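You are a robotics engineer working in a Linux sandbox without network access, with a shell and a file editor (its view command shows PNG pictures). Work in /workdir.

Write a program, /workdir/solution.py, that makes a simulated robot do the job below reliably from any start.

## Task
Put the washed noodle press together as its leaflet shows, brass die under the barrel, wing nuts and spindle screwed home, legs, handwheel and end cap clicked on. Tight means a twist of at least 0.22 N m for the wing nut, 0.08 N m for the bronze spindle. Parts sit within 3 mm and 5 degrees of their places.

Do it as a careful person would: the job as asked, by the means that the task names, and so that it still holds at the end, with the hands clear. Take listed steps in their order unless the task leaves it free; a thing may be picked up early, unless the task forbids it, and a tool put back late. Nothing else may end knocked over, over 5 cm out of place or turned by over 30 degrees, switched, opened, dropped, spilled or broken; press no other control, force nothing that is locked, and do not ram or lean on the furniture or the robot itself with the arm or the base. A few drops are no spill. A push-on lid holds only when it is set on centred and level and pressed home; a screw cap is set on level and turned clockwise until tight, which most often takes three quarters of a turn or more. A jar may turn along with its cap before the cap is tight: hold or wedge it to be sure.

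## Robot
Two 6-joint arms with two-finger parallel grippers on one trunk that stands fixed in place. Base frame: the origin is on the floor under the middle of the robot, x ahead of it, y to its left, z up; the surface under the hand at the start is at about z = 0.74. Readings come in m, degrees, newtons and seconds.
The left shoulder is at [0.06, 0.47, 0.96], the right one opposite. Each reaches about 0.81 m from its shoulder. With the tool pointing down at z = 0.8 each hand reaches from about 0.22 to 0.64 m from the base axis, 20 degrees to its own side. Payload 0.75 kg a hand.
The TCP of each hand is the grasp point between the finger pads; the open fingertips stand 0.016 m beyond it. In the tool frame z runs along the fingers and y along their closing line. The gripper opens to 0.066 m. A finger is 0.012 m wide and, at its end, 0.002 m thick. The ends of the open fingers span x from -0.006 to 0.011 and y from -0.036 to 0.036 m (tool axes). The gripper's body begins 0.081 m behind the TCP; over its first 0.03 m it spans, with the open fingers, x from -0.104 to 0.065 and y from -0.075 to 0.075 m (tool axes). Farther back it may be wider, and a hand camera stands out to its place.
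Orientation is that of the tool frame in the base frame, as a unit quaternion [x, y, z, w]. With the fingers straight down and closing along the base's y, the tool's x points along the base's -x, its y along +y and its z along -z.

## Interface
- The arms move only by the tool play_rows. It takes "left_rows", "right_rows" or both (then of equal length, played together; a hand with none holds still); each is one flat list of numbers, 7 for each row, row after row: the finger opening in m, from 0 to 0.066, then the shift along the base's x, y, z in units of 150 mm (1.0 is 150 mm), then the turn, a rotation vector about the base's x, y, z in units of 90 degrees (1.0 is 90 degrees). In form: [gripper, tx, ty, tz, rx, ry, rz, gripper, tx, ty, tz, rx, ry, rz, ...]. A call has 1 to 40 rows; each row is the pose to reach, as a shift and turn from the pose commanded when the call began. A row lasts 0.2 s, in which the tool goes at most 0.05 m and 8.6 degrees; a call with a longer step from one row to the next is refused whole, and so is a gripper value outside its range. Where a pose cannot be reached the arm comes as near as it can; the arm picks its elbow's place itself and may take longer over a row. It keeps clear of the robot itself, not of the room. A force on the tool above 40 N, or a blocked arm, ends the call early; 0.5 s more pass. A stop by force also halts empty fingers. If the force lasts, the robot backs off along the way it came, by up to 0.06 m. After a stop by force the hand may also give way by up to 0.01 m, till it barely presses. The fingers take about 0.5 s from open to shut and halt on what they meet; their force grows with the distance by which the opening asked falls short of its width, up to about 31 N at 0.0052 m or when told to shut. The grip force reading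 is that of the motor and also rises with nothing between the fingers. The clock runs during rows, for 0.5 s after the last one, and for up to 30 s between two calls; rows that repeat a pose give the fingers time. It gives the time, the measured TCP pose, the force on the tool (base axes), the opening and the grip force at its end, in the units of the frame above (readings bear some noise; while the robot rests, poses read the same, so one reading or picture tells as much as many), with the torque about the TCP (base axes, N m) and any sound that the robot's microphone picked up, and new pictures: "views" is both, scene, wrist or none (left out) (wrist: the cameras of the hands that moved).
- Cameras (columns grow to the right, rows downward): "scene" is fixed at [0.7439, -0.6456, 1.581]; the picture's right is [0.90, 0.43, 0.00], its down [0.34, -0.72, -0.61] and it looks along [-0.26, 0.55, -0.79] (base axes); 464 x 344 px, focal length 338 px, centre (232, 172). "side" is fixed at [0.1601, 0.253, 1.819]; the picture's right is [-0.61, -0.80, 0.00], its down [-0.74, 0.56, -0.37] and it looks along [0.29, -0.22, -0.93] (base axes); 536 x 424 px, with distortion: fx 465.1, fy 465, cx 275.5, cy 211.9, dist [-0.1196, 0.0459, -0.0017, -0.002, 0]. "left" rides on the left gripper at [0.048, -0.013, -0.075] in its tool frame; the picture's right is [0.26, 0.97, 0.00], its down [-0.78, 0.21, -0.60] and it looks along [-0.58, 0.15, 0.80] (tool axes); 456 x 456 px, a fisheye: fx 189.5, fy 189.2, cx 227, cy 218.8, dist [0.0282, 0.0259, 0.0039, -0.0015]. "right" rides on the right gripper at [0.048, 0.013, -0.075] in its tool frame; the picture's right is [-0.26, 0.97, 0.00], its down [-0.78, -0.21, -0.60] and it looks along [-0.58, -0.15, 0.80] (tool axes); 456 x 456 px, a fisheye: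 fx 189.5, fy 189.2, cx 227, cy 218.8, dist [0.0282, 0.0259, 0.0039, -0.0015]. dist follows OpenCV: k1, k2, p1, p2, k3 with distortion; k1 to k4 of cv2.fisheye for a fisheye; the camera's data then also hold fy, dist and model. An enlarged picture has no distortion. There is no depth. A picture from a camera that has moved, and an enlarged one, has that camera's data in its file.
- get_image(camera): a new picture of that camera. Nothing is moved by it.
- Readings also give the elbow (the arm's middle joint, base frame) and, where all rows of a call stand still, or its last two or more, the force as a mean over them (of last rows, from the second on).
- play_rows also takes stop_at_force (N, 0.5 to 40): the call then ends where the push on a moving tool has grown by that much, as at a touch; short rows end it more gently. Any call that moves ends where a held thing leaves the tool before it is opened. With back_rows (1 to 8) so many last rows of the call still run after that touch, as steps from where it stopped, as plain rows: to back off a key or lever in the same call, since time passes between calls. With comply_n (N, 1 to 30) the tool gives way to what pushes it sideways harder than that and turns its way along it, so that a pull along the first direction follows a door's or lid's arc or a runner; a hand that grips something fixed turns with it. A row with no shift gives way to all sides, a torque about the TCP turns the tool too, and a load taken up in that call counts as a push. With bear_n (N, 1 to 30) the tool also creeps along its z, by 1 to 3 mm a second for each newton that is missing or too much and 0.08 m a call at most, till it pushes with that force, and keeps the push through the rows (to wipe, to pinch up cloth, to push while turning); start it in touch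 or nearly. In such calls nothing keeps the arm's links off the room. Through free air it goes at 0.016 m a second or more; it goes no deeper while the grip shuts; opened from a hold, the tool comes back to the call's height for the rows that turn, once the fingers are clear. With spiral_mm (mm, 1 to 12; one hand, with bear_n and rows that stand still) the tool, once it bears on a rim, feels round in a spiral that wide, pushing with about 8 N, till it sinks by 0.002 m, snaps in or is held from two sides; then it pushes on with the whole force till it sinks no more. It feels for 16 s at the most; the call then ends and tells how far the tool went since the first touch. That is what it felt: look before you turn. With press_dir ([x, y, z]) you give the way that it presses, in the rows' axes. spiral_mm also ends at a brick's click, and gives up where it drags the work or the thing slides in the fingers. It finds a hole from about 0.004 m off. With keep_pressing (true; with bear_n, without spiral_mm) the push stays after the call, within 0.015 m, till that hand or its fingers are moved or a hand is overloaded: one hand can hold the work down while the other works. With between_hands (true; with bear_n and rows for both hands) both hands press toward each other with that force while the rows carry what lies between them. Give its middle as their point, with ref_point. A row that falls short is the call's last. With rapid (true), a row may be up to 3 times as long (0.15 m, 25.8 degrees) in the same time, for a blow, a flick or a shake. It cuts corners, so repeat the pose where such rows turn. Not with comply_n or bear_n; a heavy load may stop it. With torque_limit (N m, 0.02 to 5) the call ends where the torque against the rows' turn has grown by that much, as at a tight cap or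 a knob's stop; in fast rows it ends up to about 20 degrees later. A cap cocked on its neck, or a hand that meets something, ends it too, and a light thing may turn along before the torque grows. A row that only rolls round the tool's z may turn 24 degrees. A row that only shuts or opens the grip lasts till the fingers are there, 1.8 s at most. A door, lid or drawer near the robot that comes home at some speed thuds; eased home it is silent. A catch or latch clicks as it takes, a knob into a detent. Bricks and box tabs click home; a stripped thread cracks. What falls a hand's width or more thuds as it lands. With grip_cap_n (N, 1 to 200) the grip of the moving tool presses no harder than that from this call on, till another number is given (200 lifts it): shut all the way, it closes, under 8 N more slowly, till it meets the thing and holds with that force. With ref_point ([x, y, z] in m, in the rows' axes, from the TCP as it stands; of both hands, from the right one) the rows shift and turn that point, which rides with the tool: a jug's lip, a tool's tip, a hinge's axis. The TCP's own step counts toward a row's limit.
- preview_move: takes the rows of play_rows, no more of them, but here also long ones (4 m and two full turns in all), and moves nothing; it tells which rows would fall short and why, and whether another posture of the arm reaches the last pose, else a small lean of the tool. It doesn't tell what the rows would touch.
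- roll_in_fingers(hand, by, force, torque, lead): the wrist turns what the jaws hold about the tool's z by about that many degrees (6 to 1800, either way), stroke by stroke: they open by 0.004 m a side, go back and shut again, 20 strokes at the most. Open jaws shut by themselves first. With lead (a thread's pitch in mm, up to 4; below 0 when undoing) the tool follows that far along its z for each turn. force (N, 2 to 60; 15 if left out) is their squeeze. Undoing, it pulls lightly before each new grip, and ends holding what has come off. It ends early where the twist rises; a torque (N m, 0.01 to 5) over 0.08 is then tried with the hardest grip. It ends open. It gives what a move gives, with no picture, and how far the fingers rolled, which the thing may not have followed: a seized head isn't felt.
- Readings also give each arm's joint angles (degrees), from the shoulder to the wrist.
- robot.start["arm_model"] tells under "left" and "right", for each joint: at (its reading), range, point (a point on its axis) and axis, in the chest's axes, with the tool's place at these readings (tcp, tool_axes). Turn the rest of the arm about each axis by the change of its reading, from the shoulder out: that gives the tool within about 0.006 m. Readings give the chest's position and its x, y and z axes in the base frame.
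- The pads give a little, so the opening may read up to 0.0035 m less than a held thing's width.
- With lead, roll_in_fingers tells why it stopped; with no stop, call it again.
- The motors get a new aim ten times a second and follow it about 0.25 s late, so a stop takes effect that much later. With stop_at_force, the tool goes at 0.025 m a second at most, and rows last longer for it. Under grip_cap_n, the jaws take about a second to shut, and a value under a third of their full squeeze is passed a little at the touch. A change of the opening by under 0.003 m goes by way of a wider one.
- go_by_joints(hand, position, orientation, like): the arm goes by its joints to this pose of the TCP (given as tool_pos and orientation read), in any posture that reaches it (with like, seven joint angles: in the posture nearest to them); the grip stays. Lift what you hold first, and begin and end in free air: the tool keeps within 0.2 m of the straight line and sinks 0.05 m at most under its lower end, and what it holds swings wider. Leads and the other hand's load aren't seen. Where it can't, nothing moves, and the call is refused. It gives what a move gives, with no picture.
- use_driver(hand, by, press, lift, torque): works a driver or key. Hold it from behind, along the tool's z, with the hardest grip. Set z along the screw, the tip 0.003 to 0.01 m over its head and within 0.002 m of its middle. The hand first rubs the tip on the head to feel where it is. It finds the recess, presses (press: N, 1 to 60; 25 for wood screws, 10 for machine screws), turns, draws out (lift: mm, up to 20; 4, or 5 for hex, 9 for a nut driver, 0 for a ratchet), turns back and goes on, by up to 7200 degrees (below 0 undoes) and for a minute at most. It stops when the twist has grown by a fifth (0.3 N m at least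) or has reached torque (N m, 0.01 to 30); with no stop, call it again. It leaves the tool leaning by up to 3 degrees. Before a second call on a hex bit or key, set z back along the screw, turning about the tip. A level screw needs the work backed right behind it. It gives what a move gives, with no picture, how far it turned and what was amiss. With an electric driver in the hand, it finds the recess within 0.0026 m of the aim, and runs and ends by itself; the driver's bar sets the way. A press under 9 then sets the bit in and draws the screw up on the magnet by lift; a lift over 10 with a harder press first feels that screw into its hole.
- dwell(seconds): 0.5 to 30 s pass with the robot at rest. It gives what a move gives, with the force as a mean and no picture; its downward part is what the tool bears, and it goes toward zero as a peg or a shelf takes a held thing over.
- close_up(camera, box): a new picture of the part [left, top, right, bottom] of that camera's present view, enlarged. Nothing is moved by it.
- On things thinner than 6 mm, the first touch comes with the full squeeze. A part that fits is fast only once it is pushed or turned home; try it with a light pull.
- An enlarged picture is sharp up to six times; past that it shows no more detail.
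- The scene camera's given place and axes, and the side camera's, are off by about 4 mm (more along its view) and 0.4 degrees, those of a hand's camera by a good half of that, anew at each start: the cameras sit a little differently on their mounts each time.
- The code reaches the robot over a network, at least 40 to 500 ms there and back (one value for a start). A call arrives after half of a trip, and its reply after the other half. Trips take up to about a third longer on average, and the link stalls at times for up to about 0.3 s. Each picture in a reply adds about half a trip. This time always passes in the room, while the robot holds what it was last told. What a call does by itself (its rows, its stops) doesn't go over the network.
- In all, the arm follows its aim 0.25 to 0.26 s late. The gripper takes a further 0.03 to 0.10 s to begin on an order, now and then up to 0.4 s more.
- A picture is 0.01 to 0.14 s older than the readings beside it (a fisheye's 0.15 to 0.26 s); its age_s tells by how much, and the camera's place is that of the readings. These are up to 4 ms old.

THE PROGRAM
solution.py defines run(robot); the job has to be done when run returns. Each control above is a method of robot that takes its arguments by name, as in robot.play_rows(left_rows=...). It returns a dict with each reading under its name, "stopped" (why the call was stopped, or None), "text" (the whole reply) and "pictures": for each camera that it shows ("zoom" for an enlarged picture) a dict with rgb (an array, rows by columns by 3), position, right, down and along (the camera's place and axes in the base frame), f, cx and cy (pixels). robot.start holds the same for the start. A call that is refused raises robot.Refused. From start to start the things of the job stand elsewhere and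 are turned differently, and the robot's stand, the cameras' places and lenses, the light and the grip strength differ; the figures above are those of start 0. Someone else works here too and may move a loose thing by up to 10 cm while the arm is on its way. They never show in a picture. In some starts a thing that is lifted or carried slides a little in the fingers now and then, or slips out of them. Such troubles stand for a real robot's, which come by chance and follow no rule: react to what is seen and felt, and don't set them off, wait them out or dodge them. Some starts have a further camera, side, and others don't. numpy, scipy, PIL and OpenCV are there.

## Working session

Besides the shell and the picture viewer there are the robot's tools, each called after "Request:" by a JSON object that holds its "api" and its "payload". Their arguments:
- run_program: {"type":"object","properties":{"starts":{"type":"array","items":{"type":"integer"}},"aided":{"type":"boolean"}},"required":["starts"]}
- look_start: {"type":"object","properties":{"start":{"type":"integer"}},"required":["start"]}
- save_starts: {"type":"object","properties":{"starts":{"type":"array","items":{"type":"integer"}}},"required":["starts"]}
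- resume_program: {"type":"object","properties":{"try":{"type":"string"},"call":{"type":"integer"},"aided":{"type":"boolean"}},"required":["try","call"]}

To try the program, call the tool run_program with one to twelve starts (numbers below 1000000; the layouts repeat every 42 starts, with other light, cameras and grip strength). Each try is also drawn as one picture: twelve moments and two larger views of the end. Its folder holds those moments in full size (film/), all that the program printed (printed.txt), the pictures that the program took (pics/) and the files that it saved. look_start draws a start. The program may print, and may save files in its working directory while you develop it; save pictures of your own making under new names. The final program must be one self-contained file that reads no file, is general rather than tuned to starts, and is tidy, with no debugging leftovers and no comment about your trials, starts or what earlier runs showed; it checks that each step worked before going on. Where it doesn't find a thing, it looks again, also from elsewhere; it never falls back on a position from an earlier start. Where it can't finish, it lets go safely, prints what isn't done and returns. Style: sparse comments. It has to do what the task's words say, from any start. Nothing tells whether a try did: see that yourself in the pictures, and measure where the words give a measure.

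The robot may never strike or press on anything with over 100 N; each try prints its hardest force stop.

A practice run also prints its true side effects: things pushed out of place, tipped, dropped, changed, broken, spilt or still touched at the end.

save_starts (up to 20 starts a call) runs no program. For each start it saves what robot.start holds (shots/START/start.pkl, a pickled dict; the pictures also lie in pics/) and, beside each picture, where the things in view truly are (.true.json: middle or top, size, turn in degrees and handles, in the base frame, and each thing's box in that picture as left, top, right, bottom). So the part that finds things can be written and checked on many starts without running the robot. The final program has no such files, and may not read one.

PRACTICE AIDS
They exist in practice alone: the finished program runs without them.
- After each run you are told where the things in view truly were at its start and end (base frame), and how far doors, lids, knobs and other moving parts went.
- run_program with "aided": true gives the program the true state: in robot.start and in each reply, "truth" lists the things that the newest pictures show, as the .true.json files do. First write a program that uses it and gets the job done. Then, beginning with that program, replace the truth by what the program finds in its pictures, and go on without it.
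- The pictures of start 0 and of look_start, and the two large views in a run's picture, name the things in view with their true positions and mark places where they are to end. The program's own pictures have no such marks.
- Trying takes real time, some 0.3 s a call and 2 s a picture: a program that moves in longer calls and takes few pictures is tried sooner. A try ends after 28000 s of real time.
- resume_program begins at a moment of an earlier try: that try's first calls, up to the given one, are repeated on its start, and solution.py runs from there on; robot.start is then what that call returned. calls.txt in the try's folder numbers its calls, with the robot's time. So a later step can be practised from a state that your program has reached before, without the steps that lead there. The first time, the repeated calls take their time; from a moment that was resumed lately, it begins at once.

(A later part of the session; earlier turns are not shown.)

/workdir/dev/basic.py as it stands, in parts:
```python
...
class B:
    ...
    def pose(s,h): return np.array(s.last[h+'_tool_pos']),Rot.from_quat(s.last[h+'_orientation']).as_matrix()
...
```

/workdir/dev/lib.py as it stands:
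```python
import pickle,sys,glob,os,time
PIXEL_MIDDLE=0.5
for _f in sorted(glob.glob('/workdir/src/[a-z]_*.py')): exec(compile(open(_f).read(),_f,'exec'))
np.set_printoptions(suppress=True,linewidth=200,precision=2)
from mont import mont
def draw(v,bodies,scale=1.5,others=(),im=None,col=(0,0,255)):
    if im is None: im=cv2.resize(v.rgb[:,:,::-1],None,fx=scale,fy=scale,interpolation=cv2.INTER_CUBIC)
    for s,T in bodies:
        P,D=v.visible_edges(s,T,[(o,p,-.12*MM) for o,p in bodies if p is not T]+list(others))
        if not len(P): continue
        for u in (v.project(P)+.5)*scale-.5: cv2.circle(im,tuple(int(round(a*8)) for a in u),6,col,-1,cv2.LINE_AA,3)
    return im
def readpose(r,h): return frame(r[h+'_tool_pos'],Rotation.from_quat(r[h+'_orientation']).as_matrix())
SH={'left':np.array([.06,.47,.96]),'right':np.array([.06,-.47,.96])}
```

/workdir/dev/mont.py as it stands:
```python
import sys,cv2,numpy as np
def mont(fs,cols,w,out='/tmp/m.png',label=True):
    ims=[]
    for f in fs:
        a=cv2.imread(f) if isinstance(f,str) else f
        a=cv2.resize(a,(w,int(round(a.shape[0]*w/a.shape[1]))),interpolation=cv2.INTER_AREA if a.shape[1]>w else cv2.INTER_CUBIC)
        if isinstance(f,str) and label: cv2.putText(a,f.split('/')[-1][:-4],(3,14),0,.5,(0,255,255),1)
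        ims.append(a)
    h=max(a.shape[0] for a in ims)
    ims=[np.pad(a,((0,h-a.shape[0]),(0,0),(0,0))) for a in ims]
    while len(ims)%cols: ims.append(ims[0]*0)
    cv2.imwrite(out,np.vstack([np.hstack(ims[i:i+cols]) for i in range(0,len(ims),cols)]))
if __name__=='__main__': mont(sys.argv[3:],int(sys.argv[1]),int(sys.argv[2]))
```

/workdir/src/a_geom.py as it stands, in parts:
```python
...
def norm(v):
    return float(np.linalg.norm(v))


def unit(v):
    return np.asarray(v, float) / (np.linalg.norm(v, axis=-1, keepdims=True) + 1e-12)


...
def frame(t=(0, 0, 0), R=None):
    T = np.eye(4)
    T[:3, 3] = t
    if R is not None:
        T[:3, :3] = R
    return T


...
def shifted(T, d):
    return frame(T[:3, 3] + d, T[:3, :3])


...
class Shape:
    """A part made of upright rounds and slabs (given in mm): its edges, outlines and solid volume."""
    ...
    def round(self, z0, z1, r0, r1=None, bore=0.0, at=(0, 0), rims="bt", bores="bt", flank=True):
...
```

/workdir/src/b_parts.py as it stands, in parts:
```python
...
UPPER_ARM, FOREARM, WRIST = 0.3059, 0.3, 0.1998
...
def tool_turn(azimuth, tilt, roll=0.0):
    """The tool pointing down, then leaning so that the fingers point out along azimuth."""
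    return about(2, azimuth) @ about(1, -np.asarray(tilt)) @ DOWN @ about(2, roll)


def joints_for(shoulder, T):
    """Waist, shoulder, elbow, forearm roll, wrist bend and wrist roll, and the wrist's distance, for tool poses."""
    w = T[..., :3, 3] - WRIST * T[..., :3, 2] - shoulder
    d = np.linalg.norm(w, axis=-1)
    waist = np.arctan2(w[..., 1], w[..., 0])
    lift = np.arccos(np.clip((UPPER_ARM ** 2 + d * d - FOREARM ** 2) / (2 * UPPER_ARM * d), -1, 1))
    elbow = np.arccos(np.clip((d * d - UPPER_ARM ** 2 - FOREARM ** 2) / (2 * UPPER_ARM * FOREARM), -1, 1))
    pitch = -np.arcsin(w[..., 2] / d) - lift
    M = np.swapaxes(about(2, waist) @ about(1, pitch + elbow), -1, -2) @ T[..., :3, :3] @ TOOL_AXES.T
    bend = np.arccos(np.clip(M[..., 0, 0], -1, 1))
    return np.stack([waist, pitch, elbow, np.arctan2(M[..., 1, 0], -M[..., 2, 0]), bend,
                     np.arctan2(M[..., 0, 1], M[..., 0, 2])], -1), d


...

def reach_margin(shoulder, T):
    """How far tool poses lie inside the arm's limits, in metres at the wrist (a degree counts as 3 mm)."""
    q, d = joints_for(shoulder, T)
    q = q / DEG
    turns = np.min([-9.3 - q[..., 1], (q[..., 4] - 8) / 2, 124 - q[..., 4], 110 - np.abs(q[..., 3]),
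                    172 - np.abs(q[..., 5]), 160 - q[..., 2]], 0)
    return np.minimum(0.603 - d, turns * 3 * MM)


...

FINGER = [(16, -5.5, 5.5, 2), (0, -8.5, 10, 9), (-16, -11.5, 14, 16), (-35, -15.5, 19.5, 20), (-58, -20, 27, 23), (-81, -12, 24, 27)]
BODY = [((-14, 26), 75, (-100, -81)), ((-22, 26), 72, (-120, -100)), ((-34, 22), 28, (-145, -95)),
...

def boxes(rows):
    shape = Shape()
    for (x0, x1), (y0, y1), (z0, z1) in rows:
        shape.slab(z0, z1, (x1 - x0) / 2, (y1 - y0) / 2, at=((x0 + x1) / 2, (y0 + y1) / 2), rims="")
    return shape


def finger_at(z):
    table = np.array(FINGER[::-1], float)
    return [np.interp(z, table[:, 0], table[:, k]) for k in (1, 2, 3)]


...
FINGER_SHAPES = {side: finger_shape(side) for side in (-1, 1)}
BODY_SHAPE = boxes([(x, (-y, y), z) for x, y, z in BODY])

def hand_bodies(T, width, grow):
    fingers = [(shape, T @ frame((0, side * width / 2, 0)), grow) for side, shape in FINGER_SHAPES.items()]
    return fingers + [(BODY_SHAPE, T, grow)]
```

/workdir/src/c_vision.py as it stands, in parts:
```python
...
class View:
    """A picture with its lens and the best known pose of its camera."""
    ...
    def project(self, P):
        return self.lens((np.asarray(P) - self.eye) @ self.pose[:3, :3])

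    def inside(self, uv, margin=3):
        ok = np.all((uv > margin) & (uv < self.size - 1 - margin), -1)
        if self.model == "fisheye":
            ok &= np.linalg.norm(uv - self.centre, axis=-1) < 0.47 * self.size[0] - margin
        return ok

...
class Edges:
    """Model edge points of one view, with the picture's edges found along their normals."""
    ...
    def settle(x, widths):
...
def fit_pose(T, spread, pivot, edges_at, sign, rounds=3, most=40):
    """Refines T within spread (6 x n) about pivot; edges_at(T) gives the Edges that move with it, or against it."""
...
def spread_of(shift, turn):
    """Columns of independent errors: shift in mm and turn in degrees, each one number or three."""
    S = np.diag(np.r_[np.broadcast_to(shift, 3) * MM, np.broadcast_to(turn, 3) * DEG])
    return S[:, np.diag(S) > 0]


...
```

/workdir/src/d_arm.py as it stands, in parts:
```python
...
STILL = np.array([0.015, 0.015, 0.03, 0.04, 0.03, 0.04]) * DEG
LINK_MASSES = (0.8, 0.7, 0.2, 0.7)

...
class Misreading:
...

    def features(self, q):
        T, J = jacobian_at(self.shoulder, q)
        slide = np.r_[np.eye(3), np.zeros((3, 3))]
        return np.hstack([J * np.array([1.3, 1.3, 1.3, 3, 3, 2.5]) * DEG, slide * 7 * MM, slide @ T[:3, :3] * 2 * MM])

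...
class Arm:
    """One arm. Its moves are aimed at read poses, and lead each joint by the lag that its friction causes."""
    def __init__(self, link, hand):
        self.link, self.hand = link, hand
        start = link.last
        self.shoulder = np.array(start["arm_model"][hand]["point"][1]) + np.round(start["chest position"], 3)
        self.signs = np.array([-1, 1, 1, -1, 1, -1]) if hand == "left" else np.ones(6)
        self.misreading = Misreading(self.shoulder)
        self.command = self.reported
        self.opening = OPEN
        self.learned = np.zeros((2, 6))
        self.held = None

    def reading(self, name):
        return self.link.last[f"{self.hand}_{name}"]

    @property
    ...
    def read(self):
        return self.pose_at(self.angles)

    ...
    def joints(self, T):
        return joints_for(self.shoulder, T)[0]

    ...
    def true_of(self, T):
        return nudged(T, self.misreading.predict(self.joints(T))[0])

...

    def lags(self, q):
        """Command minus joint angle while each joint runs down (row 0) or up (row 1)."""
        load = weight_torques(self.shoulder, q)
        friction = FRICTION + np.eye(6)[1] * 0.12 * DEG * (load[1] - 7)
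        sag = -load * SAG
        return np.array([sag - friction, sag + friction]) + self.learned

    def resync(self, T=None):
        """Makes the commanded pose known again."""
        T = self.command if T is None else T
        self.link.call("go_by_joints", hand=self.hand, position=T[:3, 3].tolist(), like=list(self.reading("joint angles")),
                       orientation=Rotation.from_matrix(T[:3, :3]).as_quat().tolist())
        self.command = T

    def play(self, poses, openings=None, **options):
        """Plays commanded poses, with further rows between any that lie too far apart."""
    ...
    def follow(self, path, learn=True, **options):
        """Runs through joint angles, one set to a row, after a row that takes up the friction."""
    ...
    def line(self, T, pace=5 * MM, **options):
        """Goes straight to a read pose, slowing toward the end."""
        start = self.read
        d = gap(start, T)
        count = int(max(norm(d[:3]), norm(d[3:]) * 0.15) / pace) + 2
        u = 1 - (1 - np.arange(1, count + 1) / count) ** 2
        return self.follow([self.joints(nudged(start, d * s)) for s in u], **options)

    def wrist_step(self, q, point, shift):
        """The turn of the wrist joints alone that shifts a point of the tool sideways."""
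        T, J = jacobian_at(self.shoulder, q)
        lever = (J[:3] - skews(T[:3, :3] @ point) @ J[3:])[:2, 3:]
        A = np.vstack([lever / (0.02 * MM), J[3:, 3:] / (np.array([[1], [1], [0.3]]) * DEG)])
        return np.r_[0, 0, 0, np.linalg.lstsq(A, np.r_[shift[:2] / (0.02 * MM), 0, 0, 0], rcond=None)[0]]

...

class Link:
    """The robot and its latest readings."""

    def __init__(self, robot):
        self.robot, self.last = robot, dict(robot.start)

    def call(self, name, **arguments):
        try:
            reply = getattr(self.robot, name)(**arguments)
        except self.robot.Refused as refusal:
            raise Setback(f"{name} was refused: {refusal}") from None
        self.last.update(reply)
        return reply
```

View /tmp/m.png

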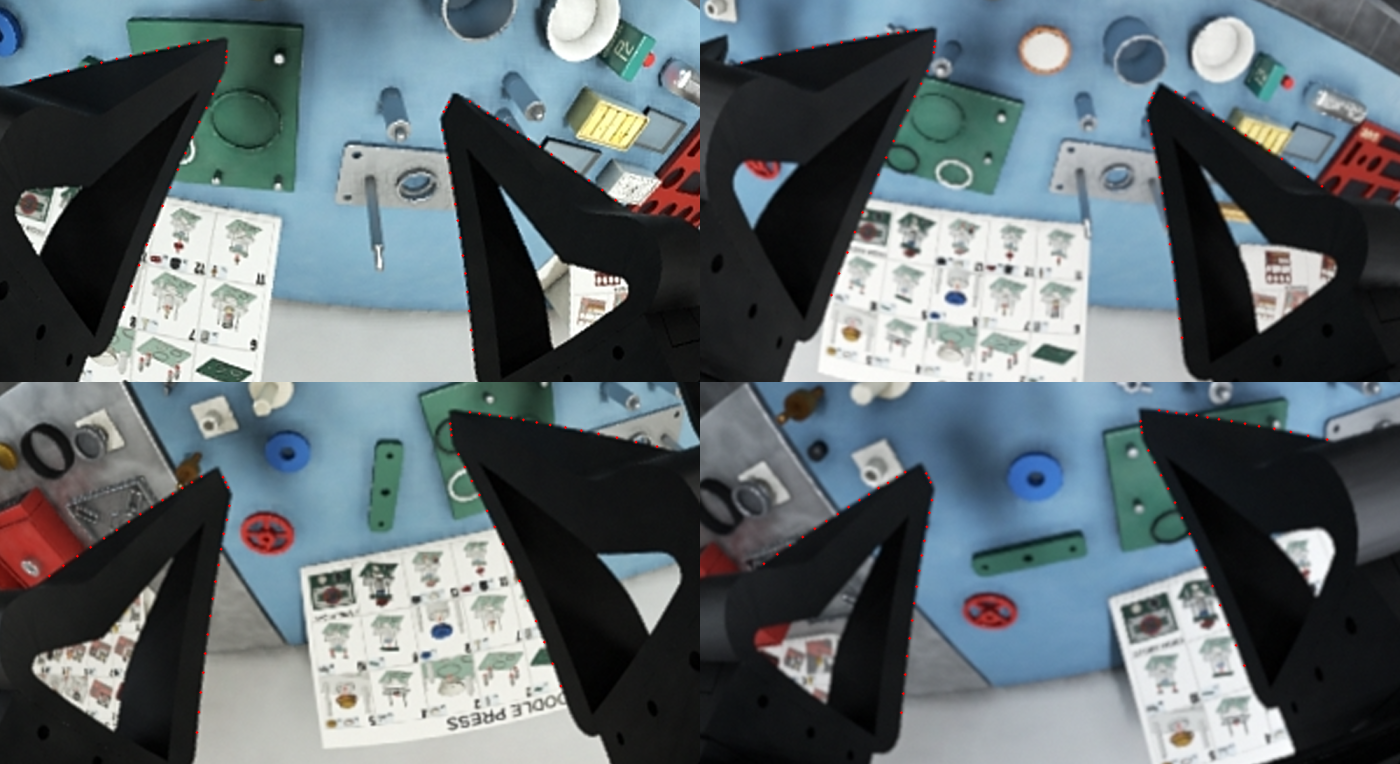

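```bash
cd /workdir; python3 - <<'E'
s=open('src/b_parts.py').read()
a=s.index('FINGER = ['); b=s.index('def boxes')
s=s[:a]+'''FINGER = [(16, -2, 7, 2.5), (0, -7.7, 10.4, 10), (-16, -13.5, 14, 17), (-35, -20, 18, 24), (-58, -26, 24, 26)]
FINGER_OUTLINE = [((-1.9, 0, 16.4), (-25.7, 6.6, -50)), ((6.9, 3.9, 17.2), (18, 24.6, -35)), ((0, 0, 16.4), (5.5, 0, 16.3))]
BODY = [((-14, 26), (-75, 75), (-100, -81)), ((-22, 26), (-72, 72), (-120, -100)), ((-34, 22), (-28, 28), (-145, -95)),
        ((-104, -56), (-22, 22), (-140, -84)), ((-60, -30), (-11, 11), (-138, -110)), ((-30, 30), (-32, 32), (-225, -145))]
CAMERA_BOX = {"left": ((34, 66), (-30, 4), (-104, -76)), "right": ((34, 66), (-4, 30), (-104, -76))}


'''+s[b:]
s=s.replace("BODY_SHAPE = boxes([(x, (-y, y), z) for x, y, z in BODY])","BODY_SHAPE = boxes(BODY)")
s=s.replace('''def reach_margin(shoulder, T):
    """How far tool poses lie inside the arm's limits, in metres at the wrist (a degree counts as 3 mm)."""
    q, d = joints_for(shoulder, T)
    q = q / DEG
    turns = np.min([-9.3 - q[..., 1], (q[..., 4] - 8) / 2, 124 - q[..., 4], 110 - np.abs(q[..., 3]),
                    172 - np.abs(q[..., 5]), 160 - q[..., 2]], 0)
    return np.minimum(0.603 - d, turns * 3 * MM)
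''','''def reach_margin(q):
    """How far joint angles lie inside the arm's limits, in metres at the wrist (a degree counts as 3 mm)."""
    stretch = np.sqrt(UPPER_ARM ** 2 + FOREARM ** 2 + 2 * UPPER_ARM * FOREARM * np.cos(np.maximum(q[..., 2], 0)))
    q = q / DEG
    turns = np.min([-9.8 - q[..., 1], (q[..., 4] - 8) / 2, 124 - q[..., 4], 110 - np.abs(q[..., 3]),
                    172 - np.abs(q[..., 5]), 160 - q[..., 2]], 0)
    return np.minimum(0.603 - stretch, turns * 3 * MM)
''')
s=s.replace('''wrist roll, and the wrist's distance, for tool poses."""''','''wrist roll for any array of tool poses."""''').replace("np.arctan2(M[..., 0, 1], M[..., 0, 2])], -1), d","np.arctan2(M[..., 0, 1], M[..., 0, 2])], -1)")
s+='''

def skin(rows, spacing):
    """Points on the faces of boxes given in mm."""
    points = []
    for box in rows:
        axes = [np.linspace(lo, hi, int((hi - lo) / spacing) + 2) for lo, hi in box]
        grid = np.stack(np.meshgrid(*axes, indexing="ij"), -1)
        inner = np.zeros(grid.shape[:3], bool)
        inner[1:-1, 1:-1, 1:-1] = True
        points.append(grid[~inner])
    return np.vstack(points) * MM


def finger_skin():
    points = []
    for z in np.r_[16, 12, 7, np.arange(0, -81, -8)]:
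        x0, x1, thick = finger_at(z)
        points += [(x, y, z) for x in np.linspace(x0, x1, int((x1 - x0) / 9) + 2) for y in np.linspace(0, thick, int(thick / 12) + 2)]
    return np.array(points) * MM


FINGER_SKIN = finger_skin()
BODY_SKINS = {hand: skin(BODY + [CAMERA_BOX[hand]], 11) for hand in HANDS}


def hand_skin(hand, width):
    """Points on the hand, and how much nearer than the rest each may come to things: the tips go closest."""
    finger = FINGER_SKIN + [0, width / 2, 0]
    P = np.vstack([finger, finger * [1, -1, 1], BODY_SKINS[hand]])
    return P, np.interp(P[:, 2], [-0.03, 0.016], [0, 7 * MM])
'''
open('src/b_parts.py','w').write(s)

s=open('src/d_arm.py').read()
s=s.replace("return joints_for(self.shoulder, T)[0]","return joints_for(self.shoulder, T)")
a=s.index('    def wrist_step'); b=s.index('class Link:')
s=s[:a]+'''    def settle(self, T, within=0.7 * MM, tries=3):
        """Goes to a read pose, again while the tool rests too far to its side."""
        for k in range(tries):
            self.line(T)
            miss = gap(self.read, T)
            if norm(miss[:2]) < within and abs(miss[2]) < 2 * MM:
                break

    def grip(self, opening, force=200):
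        self.opening = opening
        self.play([self.command] * 2, grip_cap_n=force)

    def views(self, *targets):
        """The hand camera's picture, or enlarged ones of (centre, radius) balls, placed where the hand is believed."""
        whole = self.link.call("get_image", camera=self.hand)["pictures"][self.hand] if not targets else self.eye
        views = [View(whole)]
        tool = self.true_of(self.read)
        views[0].pose = tool @ self.mount
        if targets:
            views = [self.link.enlarged(self.hand, views[0], *target) for target in targets]
        for view in views:
            view.pose, view.blockers = tool @ self.mount, hand_bodies(tool, self.width, 1.5 * MM)
        return views, tool

    def find_mount(self):
        """Places the camera on the hand by the outlines of the open fingers."""
        view = View(self.eye)
        view.pose = inv(self.reported) @ view.given
        outline = Shape()
        for side in (-1, 1):
            for a, b in FINGER_OUTLINE:
                ends = (np.array([a, b]) + [0, self.width / MM / 2, 0]) * [1, side, 1]
                outline.line(*ends, count=int(norm(ends[1] - ends[0]) / 2) + 1)

        def edges_at(pose):
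            view.pose = pose
            return [Edges(view, outline.points, outline.tangents)]

        fit = fit_pose(view.pose, spread_of([2, 2, 3], 0.25), view.eye, edges_at, -1, rounds=4)
        return fit.pose


'''+s[b:]
s=s.replace('''        self.held = None

    def reading''','''        self.held = None
        self.eye = start["pictures"][hand]
        self.mount = self.find_mount()

    def reading''')
s=s.replace('''    def lags(self, q):''','''    def margin(self, T):
        """The reach margin for any array of true tool poses."""
        offsets, shift = self.misreading.rigid_part()
        return reach_margin(joints_for(self.shoulder + shift, T) - offsets)

    def lags(self, q):''')
s=s.replace('''    def features(self, q):''','''    def rigid_part(self):
        """The joints' offsets and the shoulder's shift."""
        if self.solved is None:
            return np.zeros(6), np.zeros(3)
        x = self.solved[1].T @ self.solved[3]
        return x[:6] * OFFSET_SPREAD, x[6:9] * 7 * MM

    def features(self, q):''').replace("J * np.array([1.3, 1.3, 1.3, 3, 3, 2.5]) * DEG","J * OFFSET_SPREAD").replace("LINK_MASSES = ","OFFSET_SPREAD = np.array([1.3, 1.3, 1.3, 3, 3, 2.5]) * DEG\nLINK_MASSES = ")
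s+='''
    def enlarged(self, camera, view, centre, radius):
        """An enlarged picture that holds the ball round centre."""
        ray = unit(centre - view.eye)
        side = unit(np.cross(ray, view.pose[:3, 1]))
        ring = [np.cos(a) * side + np.sin(a) * np.cross(ray, side) for a in np.arange(8) * np.pi / 4]
        uv = view.project(centre + radius * np.array(ring))
        low, high = np.clip(uv.min(0), 0, view.size - 20), np.clip(uv.max(0), 20, view.size)
        box = [int(v) for v in np.r_[low, np.maximum(high, low + 20)]]
        return View(self.call("close_up", camera=camera, box=box)["pictures"]["zoom"])
'''
open('src/d_arm.py','w').write(s)
E
cat > dev/t12.py <<'E'
from lib import *
class R: pass
for st in range(0,20,2):
    r=R(); r.start=pickle.load(open(f'../shots/{st}/start.pkl','rb')); L=Link(r)
    for h in HANDS:
        t=time.time(); a=Arm(L,h); v=View(a.eye); print(st,h,gap(inv(a.reported)@v.given,a.mount)/np.r_[[MM]*3,[DEG]*3],round(time.time()-t,2),end='; ')
    print()
print(len(hand_skin('left',.06)[0]))
E
cd dev; python3 t12.py; python3 mont.py 3 620 ../shots/{3,7,9,12,14,17}/pics/*scene.png
```

```text
0 left [ 0.54 -2.08  2.98 -0.11  0.14  0.04] 0.04; 0 right [ 0.76 -2.05  0.43  0.16  0.04 -0.12] 0.04; 
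2 left [-2.66  2.12  0.8  -0.23 -0.28  0.06] 0.04; 2 right [ 2.1   0.59  0.59  0.01 -0.01 -0.1 ] 0.04; 
4 left [-1.67  0.25 -0.68 -0.18  0.05  0.25] 0.04; 4 right [-2.14 -1.26  3.26 -0.14  0.1   0.12] 0.04; 
6 left [-1.91  3.89  4.61 -0.14  0.    0.17] 0.04; 6 right [-4.97  0.27  3.25 -0.11 -0.16  0.09] 0.04; 
8 left [-0.14  0.84 -5.2  -0.19 -0.15  0.09] 0.04; 8 right [-1.38 -0.04  0.57  0.07  0.1  -0.03] 0.04; 
10 left [-2.4  -0.32  1.79  0.12  0.04  0.  ] 0.04; 10 right [-0.65  0.26 -0.2  -0.09 -0.16  0.1 ] 0.04; 
12 left [-0.93  2.99  4.06  0.01  0.07 -0.18] 0.04; 12 right [ 1.09  0.06  4.27  0.07 -0.07 -0.09] 0.04; 
14 left [ 1.74  0.3   2.12 -0.05  0.13 -0.06] 0.03; 14 right [-2.56 -0.82  1.92  0.   -0.18 -0.07] 0.03; 
16 left [ 1.23  0.86 -1.39 -0.16 -0.14  0.14] 0.03; 16 right [-3.4  -0.74  3.31 -0.09 -0.08  0.08] 0.03; 
18 left [ 0.77 -2.49 -3.35  0.07  0.02  0.11] 0.03; 18 right [ 2.99  0.81 -3.35 -0.05  0.04  0.05] 0.03; 
1652
```

View /tmp/m.png

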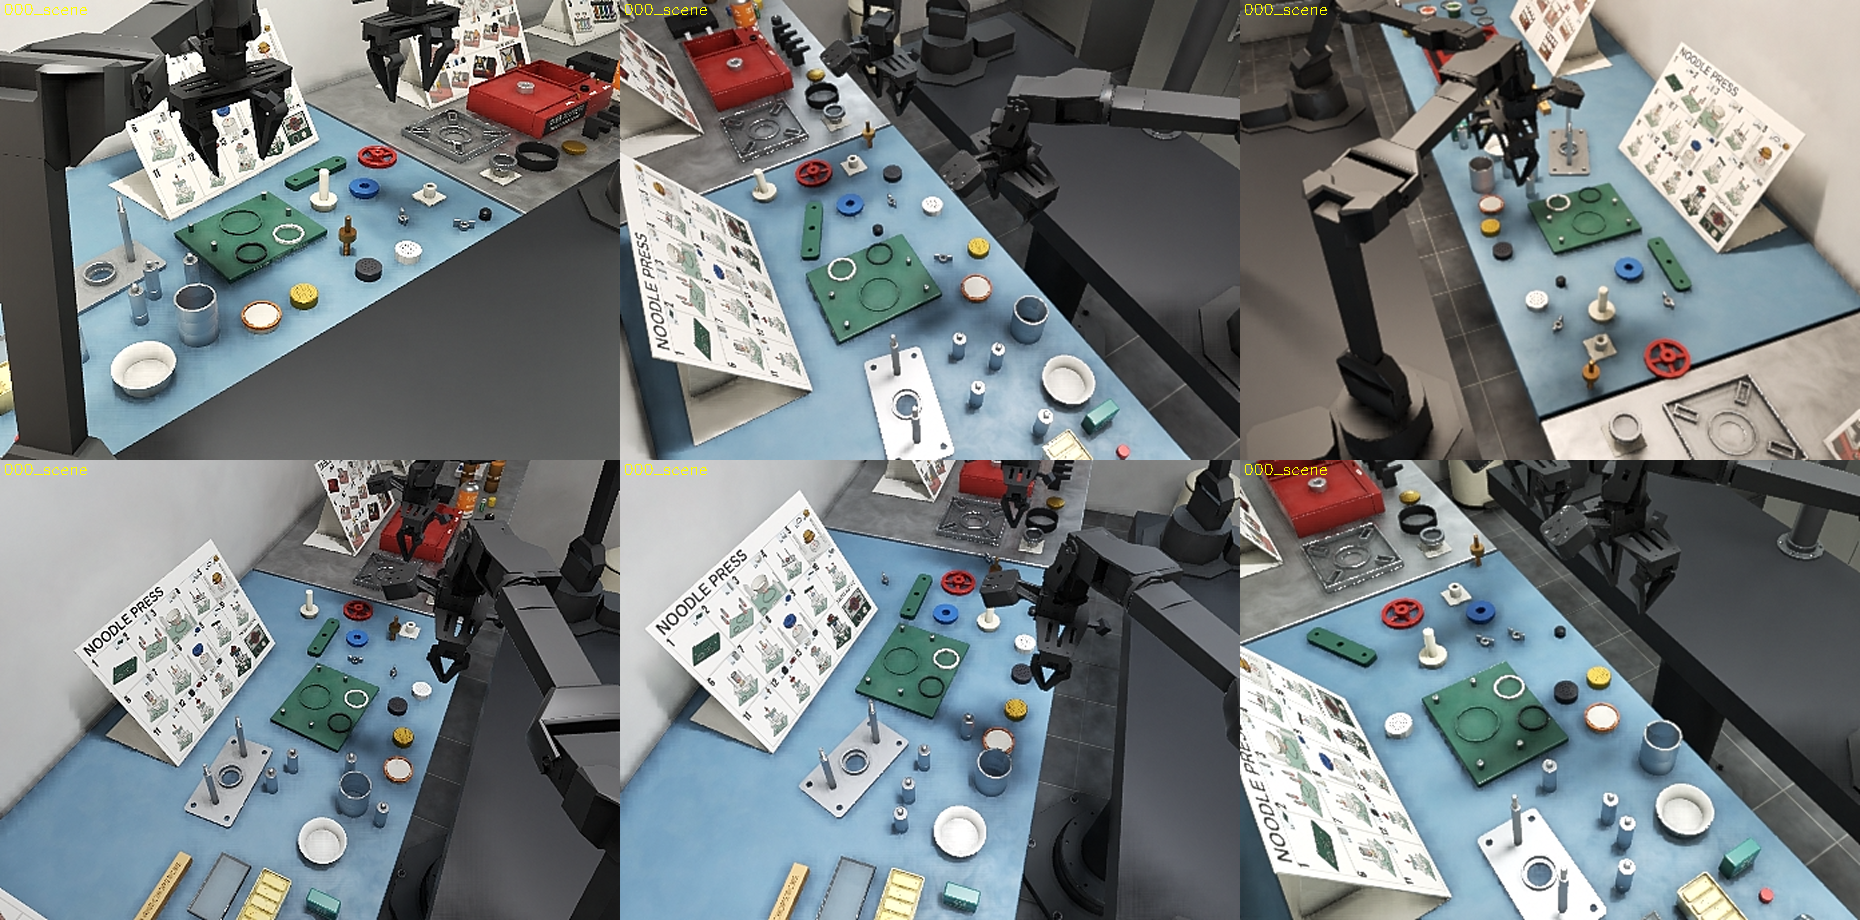

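```bash
cd /workdir; cat > solution.py <<'E'
import sys; sys.path.insert(0,'/workdir/dev')
from lib import *
def swing(a,T):
    q0,q1=a.angles,a.joints(T); n=int(max(np.abs(q1-q0).max()/(6*DEG),norm(gap(a.read,T)[:3])/.03))+3
    u=(1-np.cos(np.pi*np.arange(1,n+1)/n))/2
    a.follow([q0+(q1-q0)*s for s in u],learn=False)
def run(robot):
    L=Link(robot); A={h:Arm(L,h) for h in HANDS}; D=dict(fixed={},wrist=[],truth=robot.start['truth'],start={k:v for k,v in robot.start.items() if k!='truth'})
    c=np.array(robot.start['truth'][0]['centre'])
    def park(a): sg=1 if a.hand=='left' else -1; swing(a,frame([.2,sg*.66,1.06],tool_turn(sg*.93,0)))
    for a in A.values(): a.resync(); park(a)
    for cam in('scene','side'):
        if cam not in robot.start['pictures']: continue
        p=L.call('get_image',camera=cam)['pictures'][cam]; v=View(p); D['fixed'][cam]=[p]
        P=np.stack(np.meshgrid(np.linspace(.28,.74,20),np.linspace(-.47,.52,40),[.74,.8]),-1).reshape(-1,3); uv=v.project(P); uv=uv[v.inside(uv,0)]
        lo,hi=uv.min(0),uv.max(0); size=v.size/2.6; n=np.ceil((hi-lo)/(size-6)).astype(int)
        for x in np.linspace(lo[0],hi[0]-size[0],n[0]):
            for y in np.linspace(lo[1],hi[1]-size[1],n[1]):
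                b=np.array([x,y,x+size[0],y+size[1]])
                if np.all((uv>b[:2])&(uv<b[2:]),1).sum()>12: D['fixed'][cam].append(L.call('close_up',camera=cam,box=[int(t) for t in np.clip(b,0,np.r_[v.size,v.size])])['pictures']['zoom'])
    for h,a in A.items():
        sg=1 if h=='left' else -1
        for k,(p,tilt,daz) in enumerate((([.32,sg*.33,.98],5,0),([.47,sg*.3,.98],5,0),([.33,sg*.1,.98],5,0),(c+[-.07,sg*.07,.19],30,20),(c+[-.07,sg*.07,.17],25,-25))):
            az=np.arctan2(c[1]-p[1],c[0]-p[0])+daz*DEG; T=frame(p,tool_turn(az,tilt*DEG))
            while a.margin(T)<.015: T=shifted(T,-.01*unit(T[:3,3]-a.shoulder)*[1,1,0])
            swing(a,T); L.call('dwell',seconds=.5)
            pics=[L.call('get_image',camera=h)['pictures'][h]]
            if k<3:
                for b in([40,50,240,250],[216,50,416,250]): pics.append(L.call('close_up',camera=h,box=b)['pictures']['zoom'])
            D['wrist'].append(dict(h=h,pics=pics,last={k:v for k,v in L.last.items() if k not in('pictures','truth')}))
        swing(a,frame([.32,sg*.3,1.03],tool_turn(-sg*.5,0))); park(a)
    pickle.dump(D,open('survey.pkl','wb')); print({k:len(v) for k,v in D['fixed'].items()})
E
```

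```text
(no output)
```

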